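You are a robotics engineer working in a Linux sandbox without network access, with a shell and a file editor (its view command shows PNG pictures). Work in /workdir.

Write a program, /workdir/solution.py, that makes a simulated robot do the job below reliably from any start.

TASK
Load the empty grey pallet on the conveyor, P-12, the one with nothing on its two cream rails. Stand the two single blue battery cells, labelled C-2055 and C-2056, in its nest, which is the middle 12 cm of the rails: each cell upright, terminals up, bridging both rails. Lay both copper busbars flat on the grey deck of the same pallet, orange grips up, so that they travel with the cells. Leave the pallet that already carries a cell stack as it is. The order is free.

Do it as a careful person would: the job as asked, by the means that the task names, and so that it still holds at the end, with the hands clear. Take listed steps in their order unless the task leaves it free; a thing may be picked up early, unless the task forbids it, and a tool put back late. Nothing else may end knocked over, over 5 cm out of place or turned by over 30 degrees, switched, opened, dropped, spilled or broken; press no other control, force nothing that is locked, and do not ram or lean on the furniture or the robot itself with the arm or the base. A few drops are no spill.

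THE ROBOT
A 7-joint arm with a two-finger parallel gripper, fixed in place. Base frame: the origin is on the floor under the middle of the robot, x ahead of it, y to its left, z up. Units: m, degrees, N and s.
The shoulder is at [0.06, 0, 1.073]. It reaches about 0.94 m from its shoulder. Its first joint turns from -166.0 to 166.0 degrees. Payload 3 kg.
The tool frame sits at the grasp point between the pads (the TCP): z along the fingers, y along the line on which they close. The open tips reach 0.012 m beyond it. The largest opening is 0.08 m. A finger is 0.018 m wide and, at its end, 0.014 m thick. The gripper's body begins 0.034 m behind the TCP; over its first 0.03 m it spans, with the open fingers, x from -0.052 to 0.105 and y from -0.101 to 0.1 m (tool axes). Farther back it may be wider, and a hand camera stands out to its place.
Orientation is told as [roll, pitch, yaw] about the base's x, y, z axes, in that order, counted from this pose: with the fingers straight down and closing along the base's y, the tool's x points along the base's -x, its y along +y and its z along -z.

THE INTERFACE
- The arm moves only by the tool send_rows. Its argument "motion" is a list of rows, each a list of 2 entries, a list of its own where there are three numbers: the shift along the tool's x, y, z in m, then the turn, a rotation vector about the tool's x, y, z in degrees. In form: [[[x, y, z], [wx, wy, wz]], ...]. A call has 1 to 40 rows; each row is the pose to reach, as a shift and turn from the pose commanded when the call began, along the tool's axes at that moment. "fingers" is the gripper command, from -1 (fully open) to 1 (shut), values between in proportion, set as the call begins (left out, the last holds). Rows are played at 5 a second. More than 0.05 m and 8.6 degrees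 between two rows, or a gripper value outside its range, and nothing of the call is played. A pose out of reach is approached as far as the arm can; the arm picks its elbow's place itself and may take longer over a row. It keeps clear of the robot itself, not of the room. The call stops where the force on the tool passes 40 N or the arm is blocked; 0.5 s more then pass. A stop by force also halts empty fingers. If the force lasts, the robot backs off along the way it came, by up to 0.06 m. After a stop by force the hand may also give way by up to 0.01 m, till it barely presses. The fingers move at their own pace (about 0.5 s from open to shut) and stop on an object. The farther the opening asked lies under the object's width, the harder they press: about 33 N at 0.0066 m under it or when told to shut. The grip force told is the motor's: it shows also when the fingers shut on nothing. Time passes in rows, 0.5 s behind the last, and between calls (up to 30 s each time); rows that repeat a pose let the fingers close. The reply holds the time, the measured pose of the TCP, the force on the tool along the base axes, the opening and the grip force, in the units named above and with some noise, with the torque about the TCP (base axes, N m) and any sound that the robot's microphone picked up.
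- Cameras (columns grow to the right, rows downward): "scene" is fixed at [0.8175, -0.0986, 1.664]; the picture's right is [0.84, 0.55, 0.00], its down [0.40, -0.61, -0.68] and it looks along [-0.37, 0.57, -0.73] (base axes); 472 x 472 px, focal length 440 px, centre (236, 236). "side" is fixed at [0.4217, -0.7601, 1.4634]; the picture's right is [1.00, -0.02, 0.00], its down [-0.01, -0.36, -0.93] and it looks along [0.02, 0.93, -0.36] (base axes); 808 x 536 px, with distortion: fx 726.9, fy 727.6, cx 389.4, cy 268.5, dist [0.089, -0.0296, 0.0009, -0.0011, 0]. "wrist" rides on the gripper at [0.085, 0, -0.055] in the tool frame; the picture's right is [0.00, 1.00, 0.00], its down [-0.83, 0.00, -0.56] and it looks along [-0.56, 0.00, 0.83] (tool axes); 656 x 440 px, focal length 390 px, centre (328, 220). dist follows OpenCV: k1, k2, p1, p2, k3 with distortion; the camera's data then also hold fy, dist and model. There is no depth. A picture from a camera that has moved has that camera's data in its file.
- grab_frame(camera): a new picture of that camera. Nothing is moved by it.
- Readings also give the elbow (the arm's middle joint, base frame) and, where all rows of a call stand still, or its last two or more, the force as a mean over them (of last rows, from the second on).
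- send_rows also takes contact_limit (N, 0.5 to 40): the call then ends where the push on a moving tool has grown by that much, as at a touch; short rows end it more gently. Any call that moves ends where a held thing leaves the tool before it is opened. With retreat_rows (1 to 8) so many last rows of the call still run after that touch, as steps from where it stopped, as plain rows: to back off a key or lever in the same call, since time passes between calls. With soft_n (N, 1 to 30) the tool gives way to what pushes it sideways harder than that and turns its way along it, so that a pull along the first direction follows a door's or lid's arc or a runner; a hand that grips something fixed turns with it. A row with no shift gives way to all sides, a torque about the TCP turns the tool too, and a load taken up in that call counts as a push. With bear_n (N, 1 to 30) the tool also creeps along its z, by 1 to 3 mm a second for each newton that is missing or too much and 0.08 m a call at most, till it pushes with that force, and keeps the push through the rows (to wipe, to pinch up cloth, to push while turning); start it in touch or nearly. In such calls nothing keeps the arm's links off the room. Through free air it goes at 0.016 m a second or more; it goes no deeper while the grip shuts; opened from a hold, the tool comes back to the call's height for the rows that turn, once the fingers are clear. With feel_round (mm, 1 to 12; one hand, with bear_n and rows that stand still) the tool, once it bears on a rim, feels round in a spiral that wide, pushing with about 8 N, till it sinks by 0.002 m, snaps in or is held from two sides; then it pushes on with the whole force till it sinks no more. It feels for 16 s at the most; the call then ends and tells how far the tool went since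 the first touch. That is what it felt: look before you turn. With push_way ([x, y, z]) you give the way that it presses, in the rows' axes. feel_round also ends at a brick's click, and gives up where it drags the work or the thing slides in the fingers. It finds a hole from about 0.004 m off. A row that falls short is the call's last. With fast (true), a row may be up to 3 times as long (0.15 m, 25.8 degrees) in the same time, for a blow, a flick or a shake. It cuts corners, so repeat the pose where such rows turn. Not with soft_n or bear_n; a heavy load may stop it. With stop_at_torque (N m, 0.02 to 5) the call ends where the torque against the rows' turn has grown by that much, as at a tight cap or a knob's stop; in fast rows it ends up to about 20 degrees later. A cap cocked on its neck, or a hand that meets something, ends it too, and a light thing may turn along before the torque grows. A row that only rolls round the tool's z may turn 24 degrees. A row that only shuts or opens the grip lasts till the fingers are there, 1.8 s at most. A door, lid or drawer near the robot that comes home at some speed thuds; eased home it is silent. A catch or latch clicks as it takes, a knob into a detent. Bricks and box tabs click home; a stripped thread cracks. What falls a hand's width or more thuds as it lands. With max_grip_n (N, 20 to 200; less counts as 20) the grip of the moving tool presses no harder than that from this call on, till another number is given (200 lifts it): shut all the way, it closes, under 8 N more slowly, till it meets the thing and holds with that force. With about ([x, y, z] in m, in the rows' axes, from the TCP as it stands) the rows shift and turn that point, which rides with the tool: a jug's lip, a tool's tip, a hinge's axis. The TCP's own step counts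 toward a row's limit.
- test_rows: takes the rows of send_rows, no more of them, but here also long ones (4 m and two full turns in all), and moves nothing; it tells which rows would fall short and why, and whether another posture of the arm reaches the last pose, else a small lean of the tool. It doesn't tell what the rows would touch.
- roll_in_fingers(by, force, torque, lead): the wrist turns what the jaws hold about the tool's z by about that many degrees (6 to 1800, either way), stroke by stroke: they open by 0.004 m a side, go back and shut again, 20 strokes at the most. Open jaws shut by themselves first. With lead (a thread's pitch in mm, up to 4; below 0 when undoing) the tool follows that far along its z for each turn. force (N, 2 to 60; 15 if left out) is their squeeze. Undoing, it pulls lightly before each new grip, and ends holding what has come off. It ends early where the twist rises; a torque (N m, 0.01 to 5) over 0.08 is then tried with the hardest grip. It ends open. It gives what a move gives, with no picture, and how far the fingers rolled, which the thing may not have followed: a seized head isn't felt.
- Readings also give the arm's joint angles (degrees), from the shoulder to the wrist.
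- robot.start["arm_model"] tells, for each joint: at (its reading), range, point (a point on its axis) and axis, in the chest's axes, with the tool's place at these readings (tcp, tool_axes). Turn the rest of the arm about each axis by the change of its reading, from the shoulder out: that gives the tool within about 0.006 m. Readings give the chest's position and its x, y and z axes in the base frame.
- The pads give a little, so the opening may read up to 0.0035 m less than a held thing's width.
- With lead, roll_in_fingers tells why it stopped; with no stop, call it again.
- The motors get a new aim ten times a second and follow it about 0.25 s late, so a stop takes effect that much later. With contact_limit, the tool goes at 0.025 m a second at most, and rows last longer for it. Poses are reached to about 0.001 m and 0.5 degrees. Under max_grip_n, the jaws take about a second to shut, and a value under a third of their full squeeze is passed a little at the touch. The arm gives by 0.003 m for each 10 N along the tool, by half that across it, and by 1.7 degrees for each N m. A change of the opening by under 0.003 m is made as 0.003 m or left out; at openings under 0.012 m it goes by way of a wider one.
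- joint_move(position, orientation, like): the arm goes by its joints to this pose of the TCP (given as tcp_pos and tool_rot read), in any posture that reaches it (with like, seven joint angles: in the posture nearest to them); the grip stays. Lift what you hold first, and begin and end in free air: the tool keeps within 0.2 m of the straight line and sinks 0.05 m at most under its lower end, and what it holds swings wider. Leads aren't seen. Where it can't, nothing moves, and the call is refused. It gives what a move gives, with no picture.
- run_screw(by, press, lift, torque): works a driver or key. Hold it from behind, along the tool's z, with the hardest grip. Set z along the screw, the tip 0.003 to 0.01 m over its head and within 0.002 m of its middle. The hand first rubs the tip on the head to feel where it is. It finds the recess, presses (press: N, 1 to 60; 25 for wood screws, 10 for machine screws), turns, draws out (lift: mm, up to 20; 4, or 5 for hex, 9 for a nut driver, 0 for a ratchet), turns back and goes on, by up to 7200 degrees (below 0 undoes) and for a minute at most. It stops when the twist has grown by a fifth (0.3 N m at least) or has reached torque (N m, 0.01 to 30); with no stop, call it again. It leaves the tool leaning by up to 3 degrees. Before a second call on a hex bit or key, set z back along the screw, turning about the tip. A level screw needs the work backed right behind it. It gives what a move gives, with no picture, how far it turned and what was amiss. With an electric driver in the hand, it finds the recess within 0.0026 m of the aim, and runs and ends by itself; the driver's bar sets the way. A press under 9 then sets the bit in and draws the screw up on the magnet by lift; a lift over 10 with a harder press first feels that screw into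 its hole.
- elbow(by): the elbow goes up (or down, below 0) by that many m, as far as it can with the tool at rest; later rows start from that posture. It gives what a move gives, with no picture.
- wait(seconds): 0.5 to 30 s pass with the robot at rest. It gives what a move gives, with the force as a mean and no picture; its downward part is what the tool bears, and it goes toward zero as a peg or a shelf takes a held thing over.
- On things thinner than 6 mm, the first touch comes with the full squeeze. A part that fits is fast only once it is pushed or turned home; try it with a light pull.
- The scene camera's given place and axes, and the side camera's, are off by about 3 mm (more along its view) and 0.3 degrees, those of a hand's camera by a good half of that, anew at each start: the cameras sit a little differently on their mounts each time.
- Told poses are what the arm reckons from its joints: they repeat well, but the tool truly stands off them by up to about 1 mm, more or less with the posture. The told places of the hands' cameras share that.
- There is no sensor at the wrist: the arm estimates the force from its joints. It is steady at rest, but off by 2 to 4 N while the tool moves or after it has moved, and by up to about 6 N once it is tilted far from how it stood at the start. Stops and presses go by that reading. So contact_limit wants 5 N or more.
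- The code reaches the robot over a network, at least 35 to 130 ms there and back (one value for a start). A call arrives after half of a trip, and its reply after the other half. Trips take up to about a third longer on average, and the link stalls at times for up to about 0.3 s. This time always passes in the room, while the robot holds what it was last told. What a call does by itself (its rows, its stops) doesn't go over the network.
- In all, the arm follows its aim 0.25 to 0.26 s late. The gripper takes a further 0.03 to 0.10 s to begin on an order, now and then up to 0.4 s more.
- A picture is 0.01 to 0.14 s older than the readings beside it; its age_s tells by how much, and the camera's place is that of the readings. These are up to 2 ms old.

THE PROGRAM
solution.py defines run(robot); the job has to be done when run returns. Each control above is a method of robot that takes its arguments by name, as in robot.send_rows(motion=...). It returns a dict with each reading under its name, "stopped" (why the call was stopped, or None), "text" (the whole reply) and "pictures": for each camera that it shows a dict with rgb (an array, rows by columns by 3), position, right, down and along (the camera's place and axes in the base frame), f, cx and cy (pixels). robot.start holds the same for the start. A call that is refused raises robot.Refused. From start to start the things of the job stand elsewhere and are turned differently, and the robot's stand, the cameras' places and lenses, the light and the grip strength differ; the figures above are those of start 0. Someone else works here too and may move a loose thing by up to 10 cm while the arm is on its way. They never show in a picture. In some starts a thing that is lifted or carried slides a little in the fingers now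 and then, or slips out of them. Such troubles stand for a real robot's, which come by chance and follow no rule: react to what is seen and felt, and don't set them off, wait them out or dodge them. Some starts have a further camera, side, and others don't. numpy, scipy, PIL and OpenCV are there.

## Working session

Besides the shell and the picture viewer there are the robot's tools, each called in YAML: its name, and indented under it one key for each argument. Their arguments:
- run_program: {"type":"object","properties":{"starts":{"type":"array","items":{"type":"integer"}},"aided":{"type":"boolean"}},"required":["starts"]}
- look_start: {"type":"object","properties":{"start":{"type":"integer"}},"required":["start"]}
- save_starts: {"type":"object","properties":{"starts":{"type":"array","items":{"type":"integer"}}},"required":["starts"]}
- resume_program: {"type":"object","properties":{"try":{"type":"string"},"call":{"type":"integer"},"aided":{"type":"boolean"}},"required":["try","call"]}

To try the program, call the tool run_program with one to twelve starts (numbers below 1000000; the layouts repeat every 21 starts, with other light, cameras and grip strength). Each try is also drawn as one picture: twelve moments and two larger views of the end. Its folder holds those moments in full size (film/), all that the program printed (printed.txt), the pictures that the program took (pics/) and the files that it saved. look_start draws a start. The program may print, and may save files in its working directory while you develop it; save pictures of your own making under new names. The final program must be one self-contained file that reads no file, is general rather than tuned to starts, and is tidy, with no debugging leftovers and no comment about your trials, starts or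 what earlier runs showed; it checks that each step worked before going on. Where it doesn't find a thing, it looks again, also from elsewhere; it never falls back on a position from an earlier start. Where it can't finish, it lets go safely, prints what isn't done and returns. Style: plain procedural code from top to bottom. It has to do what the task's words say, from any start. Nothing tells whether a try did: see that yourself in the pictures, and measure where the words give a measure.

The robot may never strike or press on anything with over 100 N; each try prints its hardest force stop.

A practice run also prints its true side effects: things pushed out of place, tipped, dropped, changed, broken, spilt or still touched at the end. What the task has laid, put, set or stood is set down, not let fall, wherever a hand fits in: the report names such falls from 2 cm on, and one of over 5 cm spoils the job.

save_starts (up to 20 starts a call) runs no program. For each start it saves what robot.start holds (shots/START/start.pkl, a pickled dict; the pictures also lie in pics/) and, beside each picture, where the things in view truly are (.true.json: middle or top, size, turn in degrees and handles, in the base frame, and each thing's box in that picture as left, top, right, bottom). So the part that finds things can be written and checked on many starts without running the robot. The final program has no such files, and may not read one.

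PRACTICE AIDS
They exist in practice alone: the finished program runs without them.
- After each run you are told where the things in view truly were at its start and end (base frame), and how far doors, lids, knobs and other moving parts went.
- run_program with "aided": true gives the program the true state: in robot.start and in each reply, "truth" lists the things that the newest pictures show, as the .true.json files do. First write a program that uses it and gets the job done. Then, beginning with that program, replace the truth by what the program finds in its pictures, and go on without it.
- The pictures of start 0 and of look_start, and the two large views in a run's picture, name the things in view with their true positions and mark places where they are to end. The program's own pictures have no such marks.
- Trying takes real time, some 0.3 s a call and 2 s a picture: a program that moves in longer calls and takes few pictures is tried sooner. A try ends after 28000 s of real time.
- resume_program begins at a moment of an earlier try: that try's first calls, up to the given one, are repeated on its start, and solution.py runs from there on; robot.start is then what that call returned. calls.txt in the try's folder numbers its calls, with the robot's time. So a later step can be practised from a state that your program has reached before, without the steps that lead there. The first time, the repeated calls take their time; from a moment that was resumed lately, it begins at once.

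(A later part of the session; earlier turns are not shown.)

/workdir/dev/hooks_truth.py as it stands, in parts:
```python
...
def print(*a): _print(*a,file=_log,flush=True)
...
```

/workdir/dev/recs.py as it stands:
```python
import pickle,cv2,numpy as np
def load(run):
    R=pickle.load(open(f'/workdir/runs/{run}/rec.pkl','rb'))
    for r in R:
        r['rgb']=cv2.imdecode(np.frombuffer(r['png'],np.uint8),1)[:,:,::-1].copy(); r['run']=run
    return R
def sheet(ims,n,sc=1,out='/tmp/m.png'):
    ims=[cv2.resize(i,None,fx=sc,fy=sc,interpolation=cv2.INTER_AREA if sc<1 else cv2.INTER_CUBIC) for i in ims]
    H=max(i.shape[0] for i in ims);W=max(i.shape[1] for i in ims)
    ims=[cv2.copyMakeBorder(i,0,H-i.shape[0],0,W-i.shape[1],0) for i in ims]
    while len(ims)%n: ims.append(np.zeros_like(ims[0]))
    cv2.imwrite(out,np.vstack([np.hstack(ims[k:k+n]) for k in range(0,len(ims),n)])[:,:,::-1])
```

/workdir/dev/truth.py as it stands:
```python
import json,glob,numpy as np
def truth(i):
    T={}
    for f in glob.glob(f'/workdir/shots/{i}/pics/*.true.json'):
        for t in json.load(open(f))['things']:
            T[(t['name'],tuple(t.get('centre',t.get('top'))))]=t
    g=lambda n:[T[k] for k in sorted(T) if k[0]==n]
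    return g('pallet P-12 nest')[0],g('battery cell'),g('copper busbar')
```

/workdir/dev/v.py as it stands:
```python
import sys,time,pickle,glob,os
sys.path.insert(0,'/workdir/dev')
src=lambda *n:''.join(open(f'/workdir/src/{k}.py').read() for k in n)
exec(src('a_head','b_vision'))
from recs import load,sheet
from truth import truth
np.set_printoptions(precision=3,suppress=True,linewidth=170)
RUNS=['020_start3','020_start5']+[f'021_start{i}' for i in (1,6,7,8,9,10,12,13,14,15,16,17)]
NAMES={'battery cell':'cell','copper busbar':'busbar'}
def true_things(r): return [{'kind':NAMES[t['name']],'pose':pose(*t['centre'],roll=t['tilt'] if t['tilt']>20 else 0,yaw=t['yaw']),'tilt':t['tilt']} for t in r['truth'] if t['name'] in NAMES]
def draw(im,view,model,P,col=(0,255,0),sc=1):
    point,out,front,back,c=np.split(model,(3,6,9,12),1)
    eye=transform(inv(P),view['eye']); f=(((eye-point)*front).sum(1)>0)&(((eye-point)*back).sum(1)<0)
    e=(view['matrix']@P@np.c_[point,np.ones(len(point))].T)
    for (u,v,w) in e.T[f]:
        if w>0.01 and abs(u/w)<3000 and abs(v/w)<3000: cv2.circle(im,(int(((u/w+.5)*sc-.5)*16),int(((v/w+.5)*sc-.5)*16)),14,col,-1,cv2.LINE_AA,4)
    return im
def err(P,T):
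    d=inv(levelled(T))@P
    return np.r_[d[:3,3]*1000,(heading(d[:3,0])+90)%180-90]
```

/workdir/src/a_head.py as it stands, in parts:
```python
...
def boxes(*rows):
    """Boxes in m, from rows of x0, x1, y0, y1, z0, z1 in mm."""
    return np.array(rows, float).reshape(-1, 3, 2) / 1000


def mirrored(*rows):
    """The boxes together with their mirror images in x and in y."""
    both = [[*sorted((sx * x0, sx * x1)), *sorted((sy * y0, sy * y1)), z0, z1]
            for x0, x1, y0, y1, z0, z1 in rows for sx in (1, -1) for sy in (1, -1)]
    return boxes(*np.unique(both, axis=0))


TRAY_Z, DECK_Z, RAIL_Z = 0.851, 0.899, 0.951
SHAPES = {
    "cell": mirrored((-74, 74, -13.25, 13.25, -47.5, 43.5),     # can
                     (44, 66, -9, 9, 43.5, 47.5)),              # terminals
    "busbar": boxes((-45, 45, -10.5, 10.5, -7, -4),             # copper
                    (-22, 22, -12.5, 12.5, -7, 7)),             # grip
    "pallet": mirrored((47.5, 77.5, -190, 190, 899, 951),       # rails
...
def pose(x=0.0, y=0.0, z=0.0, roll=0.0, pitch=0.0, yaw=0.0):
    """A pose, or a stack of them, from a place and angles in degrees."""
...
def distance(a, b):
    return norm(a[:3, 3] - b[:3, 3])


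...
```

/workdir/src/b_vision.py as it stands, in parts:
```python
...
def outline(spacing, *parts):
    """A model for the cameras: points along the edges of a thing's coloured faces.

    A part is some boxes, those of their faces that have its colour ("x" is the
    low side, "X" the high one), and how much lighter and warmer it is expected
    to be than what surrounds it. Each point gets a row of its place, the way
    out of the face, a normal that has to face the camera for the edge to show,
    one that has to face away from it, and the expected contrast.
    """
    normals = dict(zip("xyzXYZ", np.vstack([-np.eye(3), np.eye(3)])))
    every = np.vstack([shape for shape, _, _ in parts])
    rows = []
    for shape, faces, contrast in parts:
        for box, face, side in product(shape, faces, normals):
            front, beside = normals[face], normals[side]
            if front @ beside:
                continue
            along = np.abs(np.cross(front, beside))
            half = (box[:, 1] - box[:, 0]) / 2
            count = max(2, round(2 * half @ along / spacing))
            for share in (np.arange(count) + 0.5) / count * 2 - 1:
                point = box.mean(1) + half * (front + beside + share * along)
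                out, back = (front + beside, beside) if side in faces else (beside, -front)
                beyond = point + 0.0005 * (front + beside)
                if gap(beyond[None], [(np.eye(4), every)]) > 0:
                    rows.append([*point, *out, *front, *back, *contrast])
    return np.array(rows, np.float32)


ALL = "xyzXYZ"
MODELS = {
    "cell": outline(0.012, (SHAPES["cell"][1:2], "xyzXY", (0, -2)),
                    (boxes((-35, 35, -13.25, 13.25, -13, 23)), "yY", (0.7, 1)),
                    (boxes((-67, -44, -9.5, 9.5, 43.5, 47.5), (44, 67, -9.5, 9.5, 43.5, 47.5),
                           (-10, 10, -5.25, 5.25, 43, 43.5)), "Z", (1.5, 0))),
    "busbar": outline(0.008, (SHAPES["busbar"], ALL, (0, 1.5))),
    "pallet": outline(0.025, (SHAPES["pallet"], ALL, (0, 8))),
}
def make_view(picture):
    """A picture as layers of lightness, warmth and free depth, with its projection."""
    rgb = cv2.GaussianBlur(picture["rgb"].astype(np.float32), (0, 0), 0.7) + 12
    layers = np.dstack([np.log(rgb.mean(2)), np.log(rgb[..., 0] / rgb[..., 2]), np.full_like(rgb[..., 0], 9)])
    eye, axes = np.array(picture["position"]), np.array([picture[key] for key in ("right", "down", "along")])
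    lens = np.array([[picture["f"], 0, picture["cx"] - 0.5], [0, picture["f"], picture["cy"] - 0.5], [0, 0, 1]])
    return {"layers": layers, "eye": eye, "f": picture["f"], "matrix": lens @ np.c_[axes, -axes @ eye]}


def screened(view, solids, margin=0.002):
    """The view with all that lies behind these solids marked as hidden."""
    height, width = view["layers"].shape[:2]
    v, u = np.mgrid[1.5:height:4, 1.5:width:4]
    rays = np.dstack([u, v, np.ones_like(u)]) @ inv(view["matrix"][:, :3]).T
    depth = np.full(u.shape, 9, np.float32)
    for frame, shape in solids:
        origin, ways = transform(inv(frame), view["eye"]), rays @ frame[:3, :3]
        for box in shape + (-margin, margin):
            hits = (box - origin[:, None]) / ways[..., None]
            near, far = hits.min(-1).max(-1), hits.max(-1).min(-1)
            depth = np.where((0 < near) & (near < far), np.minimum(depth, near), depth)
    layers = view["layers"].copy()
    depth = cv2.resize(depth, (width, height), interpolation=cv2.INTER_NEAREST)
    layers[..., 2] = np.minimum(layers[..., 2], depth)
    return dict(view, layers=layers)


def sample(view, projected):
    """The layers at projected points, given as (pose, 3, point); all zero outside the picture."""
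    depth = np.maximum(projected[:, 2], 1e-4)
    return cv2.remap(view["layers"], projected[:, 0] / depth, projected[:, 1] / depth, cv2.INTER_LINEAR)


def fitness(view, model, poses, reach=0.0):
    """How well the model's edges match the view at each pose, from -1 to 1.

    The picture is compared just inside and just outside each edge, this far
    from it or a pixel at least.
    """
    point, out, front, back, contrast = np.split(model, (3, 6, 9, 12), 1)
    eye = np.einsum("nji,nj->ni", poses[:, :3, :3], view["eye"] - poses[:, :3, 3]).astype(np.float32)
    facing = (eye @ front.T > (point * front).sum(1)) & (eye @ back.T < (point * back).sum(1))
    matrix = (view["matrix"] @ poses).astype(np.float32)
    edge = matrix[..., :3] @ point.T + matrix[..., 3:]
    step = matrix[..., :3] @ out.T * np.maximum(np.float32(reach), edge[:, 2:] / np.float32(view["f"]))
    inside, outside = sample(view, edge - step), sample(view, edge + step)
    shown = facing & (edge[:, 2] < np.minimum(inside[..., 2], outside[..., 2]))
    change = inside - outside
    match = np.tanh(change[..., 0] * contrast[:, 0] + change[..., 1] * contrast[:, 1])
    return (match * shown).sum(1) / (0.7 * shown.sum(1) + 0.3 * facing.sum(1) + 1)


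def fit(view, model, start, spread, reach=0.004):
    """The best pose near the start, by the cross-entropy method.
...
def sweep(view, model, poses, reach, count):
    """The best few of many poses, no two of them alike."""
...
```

```bash
cd /workdir && cat > /tmp/a.py <<'E'
exec(open('/workdir/dev/v.py').read())
ims=[]
for i in range(40):
    s=pickle.load(open(f'shots/{i}/start.pkl','rb')); n=truth(i)[0]; T=pose(*n['top'][:2],0,yaw=n['yaw'])
    p=s['pictures']['scene']; v=make_view(p)
    rgb=cv2.GaussianBlur(p['rgb'].astype(np.float32),(0,0),0.7)+12
    L=np.dstack([np.log(rgb.mean(2)),np.log(rgb[...,0]/rgb[...,2]),np.log(rgb[...,1]/rgb[...,2])]); 
    bright=L[...,0]>np.median(L[...,0]); L[...,1:]-=np.median(L[bright][:,1:],0)
    v2=dict(v,layers=L)
    def at(pts):
        pts=np.array(pts); e=(v['matrix']@T@np.c_[pts,np.ones(len(pts))].T)[None].astype(np.float32); return np.median(sample(v2,e)[0],0)
    ys=np.linspace(-.16,.16,20)
    print(i,at([(x,y,RAIL_Z) for x in(-.0625,.0625) for y in ys]),at([(0,y,DECK_Z) for y in ys]))
    if i in (2,3,4,9,12,18,30,36,37,7,5,29): ims.append(cv2.applyColorMap(np.clip(((L[...,1]+L[...,2])/2+0.15)/0.5*255,0,255).astype(np.uint8),cv2.COLORMAP_JET)[:,:,::-1])
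sheet(ims,4,0.9)
E
python /tmp/a.py
```

```text
0 [5.223 0.119 0.083] [ 4.514  0.005 -0.014]
1 [5.214 0.121 0.082] [ 4.737  0.016 -0.006]
2 [5.232 0.127 0.081] [4.461 0.122 0.064]
3 [5.223 0.118 0.076] [5.418 0.06  0.018]
4 [5.165 0.112 0.073] [5.361 0.047 0.01 ]
5 [5.235 0.119 0.08 ] [5.015 0.045 0.013]
6 [5.273 0.131 0.09 ] [ 4.558 -0.008 -0.022]
7 [5.238 0.11  0.071] [4.925 0.054 0.016]
8 [5.251 0.115 0.073] [ 5.023 -0.048 -0.053]
9 [5.213 0.123 0.08 ] [4.614 0.057 0.029]
10 [5.107 0.125 0.083] [ 4.702  0.002 -0.019]
11 [5.195 0.124 0.086] [ 4.69  -0.    -0.022]
12 [5.235 0.113 0.071] [5.436 0.051 0.011]
13 [5.111 0.126 0.081] [ 4.618 -0.001 -0.028]
14 [5.177 0.135 0.091] [ 4.382  0.008 -0.014]
15 [5.243 0.116 0.075] [ 5.164  0.025 -0.007]
16 [5.098 0.129 0.086] [ 4.766  0.003 -0.018]
17 [5.329 0.124 0.079] [ 5.455  0.019 -0.008]
18 [5.306 0.128 0.084] [4.845 0.12  0.076]
19 [5.071 0.133 0.091] [ 4.535  0.011 -0.008]
20 [5.234 0.133 0.092] [ 4.679  0.016 -0.006]
21 [5.289 0.13  0.089] [ 4.433  0.    -0.018]
22 [5.088 0.12  0.074] [ 4.911 -0.029 -0.042]
23 [5.285 0.134 0.09 ] [ 4.565 -0.011 -0.028]
24 [5.198 0.124 0.083] [ 4.916  0.005 -0.012]
25 [5.306 0.119 0.08 ] [4.987 0.027 0.003]
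26 [5.241 0.12  0.078] [ 4.791  0.013 -0.006]
27 [5.328 0.118 0.075] [5.514 0.062 0.021]
28 [5.154 0.132 0.091] [ 4.481  0.015 -0.002]
29 [5.25  0.121 0.079] [4.936 0.047 0.007]
30 [5.303 0.121 0.079] [ 4.915  0.012 -0.013]
31 [5.251 0.135 0.091] [ 4.442 -0.003 -0.022]
32 [5.301 0.126 0.084] [ 4.648 -0.025 -0.039]
33 [5.268 0.136 0.092] [ 4.499 -0.012 -0.027]
34 [5.273 0.12  0.079] [ 4.963  0.015 -0.011]
35 [5.152 0.133 0.089] [4.594 0.053 0.013]
36 [5.292 0.113 0.075] [ 5.265  0.031 -0.001]
37 [5.138 0.12  0.077] [5.214 0.05  0.01 ]
38 [5.336 0.12  0.078] [ 4.655  0.022 -0.009]
39 [5.186 0.124 0.084] [ 4.717 -0.02  -0.032]
```

View /tmp/m.png

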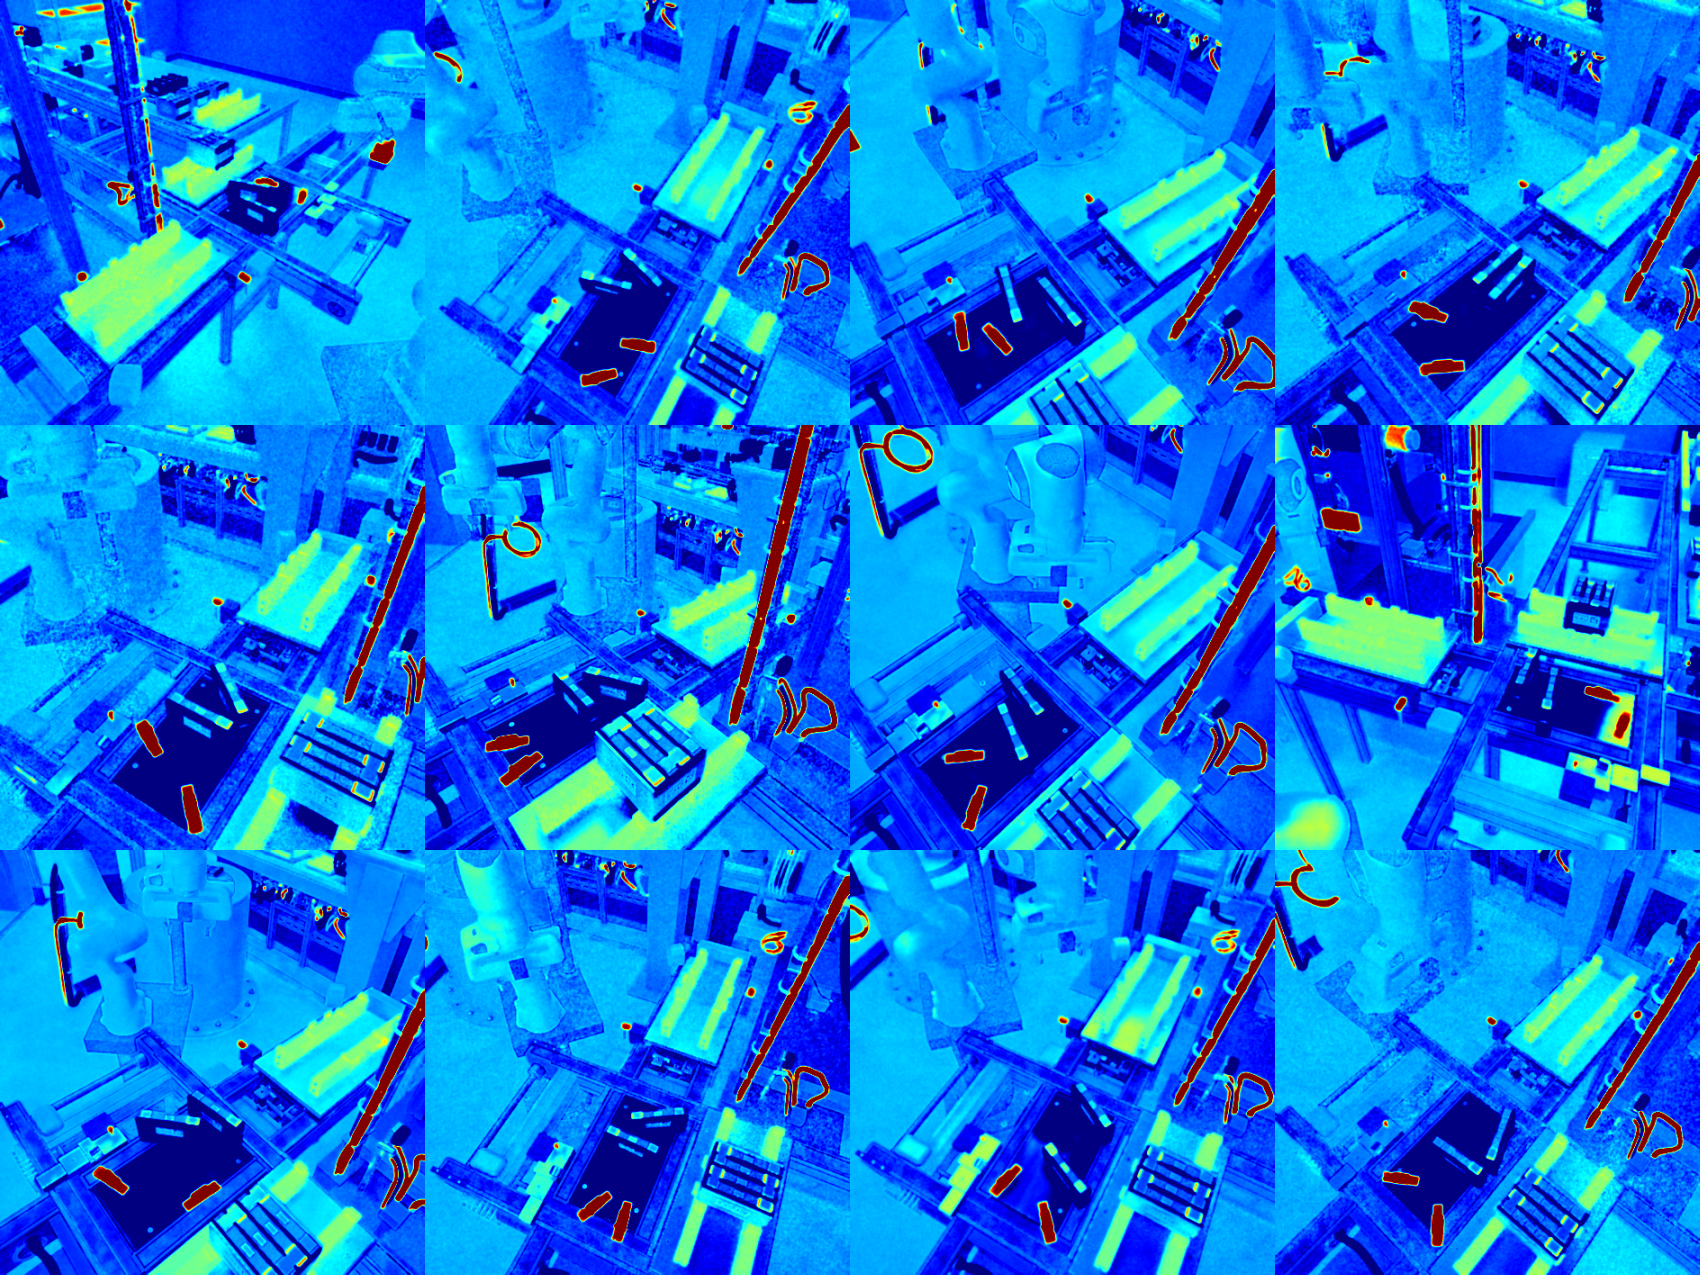

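```bash
cd /workdir && python - <<'E'
s=open('src/b_vision.py').read()
s=s.replace('''MODELS = {
    "cell": outline(0.012, (SHAPES["cell"][1:2], "xyzXY", (0, -2)),
                    (boxes((-35, 35, -13.25, 13.25, -13, 23)), "yY", (0.7, 1)),''','''MODELS = {
    "cell": outline(0.012, (SHAPES["cell"][:1], "xyzXY", (0, -2, 0)),
                    (boxes((-35, 35, -13.25, 13.25, -13, 23)), "yY", (0.7, 1, 0)),''')
s=s.replace('"Z", (1.5, 0))','"Z", (1.5, 0, 0))').replace('ALL, (0, 1.5))','ALL, (0, 1.5, 0))')
s=s.replace('''    "pallet": outline(0.025, (SHAPES["pallet"], ALL, (0, 8))),''','''    "pallet": outline(0.025, (SHAPES["pallet"], ALL, (0, 0, 1.5)), (SHAPES["pallet"], "Z", (2, 0, 0))),''')
s=s.replace('''    layers = np.dstack([np.log(rgb.mean(2)), np.log(rgb[..., 0] / rgb[..., 2]), np.full_like(rgb[..., 0], 9)])
''','''    light, warm = np.log(rgb.mean(2)), np.log(rgb[..., 0] / rgb[..., 2])
    warm -= np.median(warm[light > np.median(light)])
    layers = np.dstack([light, warm, np.exp(-((warm - 0.13) / 0.08) ** 2), np.full_like(warm, 9)])
''')
s=s.replace('layers[..., 2] = np.minimum(layers[..., 2], depth)','layers[..., 3] = np.minimum(layers[..., 3], depth)')
s=s.replace('np.minimum(inside[..., 2], outside[..., 2])','np.minimum(inside[..., 3], outside[..., 3])')
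s=s.replace('''    change = inside - outside
    match = np.tanh(change[..., 0] * contrast[:, 0] + change[..., 1] * contrast[:, 1])
''','''    match = np.tanh(np.einsum("npl,pl->np", (inside - outside)[..., :3], contrast))
''')
open('src/b_vision.py','w').write(s)
E
cat > /tmp/a.py <<'E'
exec(open('/workdir/dev/v.py').read())
rails=mirrored((47.5, 77.5, -190, 190, 899, 951))
M=outline(0.02,(rails,ALL,(0,0,1.5)),(rails,'Z',(2,0,0))); print(len(M))
x,y,turn=np.meshgrid(np.arange(-0.95,0.95,0.015),np.arange(-0.95,0.95,0.015),np.arange(-90,90,5))
r=np.hypot(x,y); k=(r>0.45)&(r<0.95)
x,y,turn=x[k],y[k],turn[k]
P=pose(x,y,0,yaw=np.degrees(np.arctan2(y,x))+turn); print(len(P))
tops=np.array([(x,y,RAIL_Z,1) for x in(-.0625,.0625) for y in np.linspace(-.16,.16,7)]).T
def cream(v,P): return np.concatenate([sample(v,(v['matrix']@P[i:i+20000]@tops).astype(np.float32))[...,2].mean(1) for i in range(0,len(P),20000)])
for i in range(40):
    s=pickle.load(open(f'shots/{i}/start.pkl','rb')); n=truth(i)[0]; T=pose(*n['top'][:2],0,yaw=n['yaw'])
    v=make_view(s['pictures']['scene']); t=time.time()
    c=cream(v,P)
    C=sweep(v,M,P[np.argsort(-c)[:3000]],0.01,4)
    t1=time.time()-t
    F=np.array([fit(v,M,c,(0.006,0.015,0,0,0,2,0),0.008) for c in C])
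    S=fitness(v,M,F,0.005); o=np.argsort(-S)
    print(i,'%.1f %.1f'%(t1,time.time()-t),S[o],cream(v,F)[o],err(F[o[0]],T).round(1),[int(distance(F[j],T)*1000) for j in o])
E
python /tmp/a.py
```

```text
468
351144
0 0.3 0.5 [0.666 0.66  0.647 0.645] [0.972 0.996 0.93  0.932] [ -9.3 -16.5   0.    0.3] [18, 12, 18, 19]
1 0.3 0.5 [0.627 0.624 0.612 0.56 ] [0.984 0.982 0.926 0.86 ] [-3.9 -4.9  0.   0.3] [6, 4, 21, 60]
2 0.2 0.4 [0.457 0.455 0.454 0.294] [0.992 0.992 0.992 0.794] [-0.8  2.6  0.  -0.1] [2, 3, 3, 91]
3 0.3 0.5 [0.483 0.481 0.48  0.384] [0.971 0.971 0.972 0.705] [ 3.9 16.   0.   0.1] [16, 4, 4, 120]
4 0.3 0.6 [0.5   0.439 0.411 0.386] [0.888 0.926 0.854 0.731] [ 2.7 -6.   0.  -0.1] [6, 27, 33, 90]
5 0.3 0.6 [0.581 0.579 0.545 0.53 ] [0.974 0.974 0.973 0.955] [ 3.6 -6.9  0.   0.1] [7, 7, 30, 28]
6 0.3 0.5 [0.618 0.618 0.612 0.61 ] [0.994 0.993 0.99  0.991] [ -0.8 -46.7   0.    0. ] [46, 48, 21, 20]
7 0.3 0.5 [0.559 0.558 0.558 0.55 ] [0.987 0.989 0.988 0.981] [12.3 -7.9  0.  -0.2] [14, 15, 15, 28]
8 0.3 0.5 [0.638 0.637 0.636 0.635] [0.953 0.954 0.955 0.955] [ 3.1 -5.8  0.  -0.2] [6, 6, 6, 5]
9 0.3 0.5 [0.463 0.462 0.401 0.391] [0.758 0.758 0.776 0.797] [ 3.8  2.3  0.  -0.1] [4, 4, 46, 85]
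10 0.3 0.5 [0.633 0.633 0.618 0.56 ] [0.989 0.989 0.99  0.863] [ 3.4 26.3  0.  -0.1] [26, 26, 7, 72]
11 0.2 0.4 [0.661 0.659 0.659 0.646] [0.995 0.993 0.993 0.946] [ 2.3  0.   0.  -0.1] [2, 4, 5, 18]
12 0.2 0.4 [0.509 0.508 0.431 0.393] [0.947 0.947 0.839 0.868] [-1.1  1.1  0.   0.6] [1, 1, 76, 64]
13 0.3 0.5 [0.646 0.645 0.643 0.569] [0.992 0.989 0.994 0.859] [ 2.1 -2.2  0.   0. ] [3, 2, 10, 52]
14 0.3 0.5 [0.641 0.641 0.624 0.613] [0.955 0.955 0.993 0.968] [  1.9 -25.    0.    0.2] [25, 25, 15, 46]
15 0.3 0.5 [0.548 0.543 0.49  0.44 ] [0.968 0.964 0.843 0.686] [ -7.3 -10.    0.   -0.1] [12, 15, 43, 102]
16 0.3 0.5 [0.608 0.606 0.551 0.55 ] [0.989 0.989 0.869 0.869] [-1.5 -7.7  0.   0.2] [7, 8, 52, 53]
17 0.3 0.5 [0.477 0.379 0.375 0.26 ] [0.986 0.685 0.984 0.658] [ 4.4 -2.6  0.  -0.1] [5, 155, 50, 583]
18 0.2 0.4 [0.434 0.434 0.434 0.344] [0.994 0.994 0.994 0.904] [-5.3 -2.2  0.   0.7] [5, 5, 5, 64]
19 0.3 0.5 [0.608 0.603 0.599 0.561] [0.99  0.987 0.988 0.99 ] [ -4.5 -20.9   0.    0.3] [21, 14, 17, 60]
20 0.3 0.5 [0.658 0.657 0.633 0.51 ] [0.951 0.949 0.909 0.913] [ -3.3 -18.8   0.    0.4] [19, 19, 18, 80]
21 0.3 0.5 [0.655 0.653 0.653 0.65 ] [0.988 0.994 0.994 0.993] [-2.5  5.8  0.   0.1] [6, 10, 9, 13]
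22 0.3 0.5 [0.576 0.576 0.571 0.571] [0.979 0.979 0.972 0.972] [ 1.6 -7.   0.   0.1] [7, 7, 1, 1]
23 0.3 0.5 [0.678 0.677 0.676 0.67 ] [0.997 0.998 0.998 0.969] [ 7.6 -6.2  0.  -0.2] [9, 9, 9, 14]
24 0.3 0.5 [0.629 0.627 0.574 0.558] [0.991 0.991 0.988 0.864] [ 4.8  7.1  0.  -0.3] [8, 9, 31, 56]
25 0.3 0.4 [0.622 0.622 0.621 0.53 ] [0.979 0.979 0.98  0.893] [-4.2  2.7  0.   0.3] [4, 5, 4, 61]
26 0.3 0.5 [0.633 0.633 0.633 0.628] [0.981 0.981 0.981 0.981] [ 1.5 -4.2  0.  -0.1] [4, 4, 2, 16]
27 0.3 0.5 [0.406 0.371 0.364 0.358] [0.967 0.846 0.85  0.717] [-0.6 11.2  0.  -0. ] [11, 60, 65, 119]
28 0.3 0.5 [0.641 0.641 0.641 0.634] [0.995 0.996 0.99  0.993] [-1.8  3.5  0.   0.1] [3, 3, 9, 11]
29 0.3 0.5 [0.632 0.625 0.625 0.553] [0.956 0.955 0.955 0.895] [-1.  -5.5  0.  -0.3] [5, 3, 3, 75]
30 0.3 0.5 [0.631 0.631 0.628 0.628] [0.979 0.98  0.979 0.979] [ -0.6 -20.9   0.    0.2] [20, 20, 12, 11]
31 0.3 0.4 [0.657 0.656 0.654 0.635] [0.993 0.993 0.993 0.988] [  3.5 -12.5   0.   -0. ] [12, 11, 11, 39]
32 0.3 0.5 [0.679 0.678 0.675 0.675] [0.99  0.99  0.986 0.987] [ 3.2 -8.8  0.  -0. ] [9, 8, 6, 3]
33 0.3 0.5 [0.673 0.659 0.654 0.649] [0.982 0.99  0.993 0.994] [ 0.7 -2.9  0.   0.2] [2, 3, 6, 9]
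34 0.3 0.5 [0.621 0.621 0.553 0.548] [0.973 0.973 0.842 0.839] [-2.8  6.8  0.   0. ] [7, 7, 53, 56]
35 0.2 0.4 [0.579 0.579 0.573 0.52 ] [0.989 0.989 0.99  0.965] [ -1.3 -12.7   0.    0.2] [12, 12, 10, 28]
36 0.3 0.5 [0.52  0.52  0.485 0.483] [0.957 0.957 0.863 0.948] [-0.2 21.9  0.  -0.3] [21, 21, 76, 3]
37 0.3 0.4 [0.544 0.541 0.537 0.394] [0.978 0.976 0.973 0.682] [-0.8 -3.2  0.   0.2] [3, 5, 8, 114]
38 0.3 0.5 [0.669 0.669 0.668 0.509] [0.981 0.981 0.981 0.844] [-4.1 -1.1  0.   0.2] [4, 4, 4, 58]
39 0.3 0.5 [0.606 0.605 0.605 0.536] [0.925 0.925 0.925 0.849] [ 4.9 -7.   0.  -0.1] [8, 8, 8, 31]
```

```bash
cd /workdir && sed -i 's|count = max(2, round(2 \* half @ along / spacing))|count = max(3, round(2 * half @ along / spacing))|' src/b_vision.py && sed -i 's/M=outline(0.02,/M=outline(0.05,/' /tmp/a.py && python /tmp/a.py
cat > /tmp/b.py <<'E'
exec(open('/workdir/dev/v.py').read())
rails=mirrored((47.5, 77.5, -190, 190, 899, 951))
ims=[]
for run in RUNS[:6]:
    r=load(run)[0]; v=make_view(r)
    im=cv2.resize(r['rgb'],None,fx=1.4,fy=1.4,interpolation=cv2.INTER_CUBIC)[:330]
    ims.append(draw(im,v,MODELS['pallet'],r['pallet'],sc=1.4))
    ims.append(cv2.resize(cv2.applyColorMap((v['layers'][...,2]*255).astype(np.uint8),cv2.COLORMAP_JET)[:,:,::-1],None,fx=1.4,fy=1.4)[:330])
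sheet(ims,2,1)
E
python /tmp/b.py
```

```text
268
351144
0 0.2 0.3 [0.625 0.625 0.6   0.59 ] [0.981 0.98  0.965 0.946] [ -9.5 -15.1   0.    0.3] [17, 17, 13, 14]
1 0.2 0.3 [0.6   0.599 0.599 0.493] [0.985 0.985 0.985 0.863] [-3.6 -6.5  0.   0.3] [7, 7, 6, 58]
2 0.2 0.3 [0.45  0.447 0.447 0.232] [0.992 0.992 0.992 0.722] [-0.6  2.6  0.  -0.4] [2, 2, 3, 117]
3 0.2 0.3 [0.51  0.508 0.358 0.322] [0.968 0.968 0.843 0.708] [3.6 8.5 0.  0.2] [9, 8, 74, 123]
4 0.2 0.3 [0.507 0.363 0.345 0.322] [0.897 0.856 0.733 0.609] [ 2.1 -0.   0.  -0.1] [2, 69, 63, 115]
5 0.2 0.3 [0.522 0.453 0.441 0.439] [0.974 0.97  0.929 0.851] [ 3.1 -3.7  0.   0.2] [4, 26, 87, 45]
6 0.2 0.3 [0.567 0.566 0.563 0.45 ] [0.991 0.99  0.995 0.928] [-0.7 10.6  0.   0. ] [10, 21, 45, 120]
7 0.2 0.3 [0.509 0.508 0.508 0.394] [0.989 0.989 0.989 0.882] [11.7 -8.2  0.  -0.3] [14, 14, 14, 103]
8 0.2 0.4 [0.657 0.654 0.653 0.392] [0.951 0.952 0.952 0.59 ] [ 3.1 -6.2  0.  -0.1] [6, 6, 6, 138]
9 0.2 0.4 [0.451 0.449 0.349 0.348] [0.755 0.756 0.724 0.723] [ 4.2  2.5  0.  -0.2] [4, 4, 65, 65]
10 0.3 0.4 [0.595 0.594 0.499 0.424] [0.991 0.991 0.861 0.719] [ 3.7 23.9  0.   0.2] [24, 24, 75, 131]
11 0.2 0.3 [0.631 0.627 0.571 0.548] [0.991 0.989 0.95  0.87 ] [  2.7 -11.9   0.    0. ] [12, 13, 14, 52]
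12 0.2 0.3 [0.526 0.526 0.365 0.345] [0.955 0.955 0.868 0.821] [-1.9  5.8  0.   0.5] [6, 5, 64, 53]
13 0.2 0.3 [0.601 0.586 0.579 0.495] [0.991 0.995 0.994 0.846] [ 2.4 -2.1  0.  -0. ] [3, 8, 10, 54]
14 0.2 0.3 [0.595 0.594 0.576 0.399] [0.955 0.955 0.954 0.862] [  1.5 -25.    0.    0.1] [25, 25, 14, 132]
15 0.2 0.3 [0.556 0.542 0.434 0.391] [0.963 0.966 0.838 0.679] [-6.8 -7.9  0.   0.1] [10, 15, 45, 105]
16 0.2 0.3 [0.627 0.625 0.492 0.399] [0.989 0.988 0.868 0.721] [-0.9  1.4  0.   0.1] [1, 2, 54, 114]
17 0.2 0.3 [0.513 0.508 0.37  0.304] [0.987 0.985 0.694 0.613] [ 4.1 -2.3  0.  -0.3] [4, 4, 135, 470]
18 0.2 0.3 [0.406 0.406 0.322 0.208] [0.995 0.995 0.904 0.738] [-5.3 -4.4  0.   0.5] [6, 6, 64, 626]
19 0.2 0.3 [0.555 0.534 0.532 0.436] [0.987 0.981 0.992 0.914] [-4.9 12.8  0.   0.3] [13, 57, 19, 101]
20 0.2 0.3 [0.637 0.637 0.593 0.398] [0.982 0.989 0.956 0.795] [ -3.1 -13.2   0.    0.4] [13, 12, 12, 127]
21 0.2 0.3 [0.623 0.62  0.619 0.417] [0.993 0.993 0.994 0.868] [-2.4  7.9  0.   0.3] [8, 9, 9, 106]
22 0.2 0.3 [0.615 0.615 0.615 0.374] [0.972 0.972 0.972 0.585] [ 1.6 -0.4  0.   0.1] [1, 1, 1, 164]
23 0.2 0.4 [0.647 0.643 0.641 0.589] [0.989 0.988 0.988 0.956] [  7.5 -14.6   0.   -0.3] [16, 17, 17, 18]
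24 0.2 0.4 [0.616 0.615 0.49  0.423] [0.992 0.992 0.863 0.724] [ 4.8  4.   0.  -0.3] [6, 6, 59, 115]
25 0.2 0.3 [0.567 0.567 0.565 0.417] [0.979 0.979 0.978 0.896] [-4.   3.3  0.   0.4] [5, 5, 5, 79]
26 0.2 0.3 [0.576 0.56  0.558 0.554] [0.984 0.982 0.981 0.984] [  1.7 -11.8   0.    0.1] [11, 15, 16, 14]
27 0.2 0.3 [0.419 0.346 0.324 0.255] [0.966 0.85  0.717 0.832] [-0.6  9.   0.   0.1] [8, 65, 119, 29]
28 0.2 0.3 [0.612 0.612 0.61  0.593] [0.989 0.989 0.988 0.993] [-1.2 10.3  0.   0.1] [10, 10, 10, 12]
29 0.2 0.3 [0.559 0.559 0.505 0.419] [0.953 0.953 0.894 0.797] [-1.8  6.2  0.  -0.6] [6, 6, 75, 76]
30 0.2 0.3 [0.591 0.589 0.433 0.356] [0.979 0.979 0.903 0.706] [ -1.1 -14.3   0.    0.2] [14, 15, 88, 101]
31 0.2 0.3 [0.62  0.62  0.578 0.402] [0.99  0.99  0.985 0.887] [  3.  -17.5   0.   -0. ] [17, 17, 24, 126]
32 0.2 0.3 [0.625 0.624 0.612 0.499] [0.987 0.986 0.992 0.87 ] [3.9 4.3 0.  0. ] [5, 6, 10, 55]
33 0.2 0.3 [0.616 0.613 0.613 0.506] [0.987 0.987 0.987 0.986] [0.6 1.7 0.  0.4] [1, 2, 2, 58]
34 0.2 0.3 [0.597 0.597 0.491 0.406] [0.971 0.971 0.841 0.708] [-2.8  4.2  0.   0.2] [5, 4, 54, 117]
35 0.2 0.3 [0.516 0.5   0.474 0.346] [0.987 0.99  0.967 0.822] [ -1.4 -20.8   0.   -0.2] [20, 10, 28, 101]
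36 0.2 0.3 [0.488 0.425 0.357 0.356] [0.955 0.862 0.856 0.857] [-0.5 19.9  0.  -0.2] [19, 75, 34, 34]
37 0.2 0.3 [0.55  0.55  0.396 0.382] [0.976 0.977 0.884 0.822] [-1.1  0.2  0.   0.1] [1, 1, 70, 63]
38 0.2 0.3 [0.683 0.679 0.679 0.377] [0.98  0.98  0.98  0.571] [-3.5 -0.5  0.   0.3] [3, 3, 3, 164]
39 0.2 0.3 [0.591 0.591 0.438 0.397] [0.923 0.923 0.794 0.858] [ 5.7 -0.3  0.  -0.3] [5, 5, 48, 82]
```

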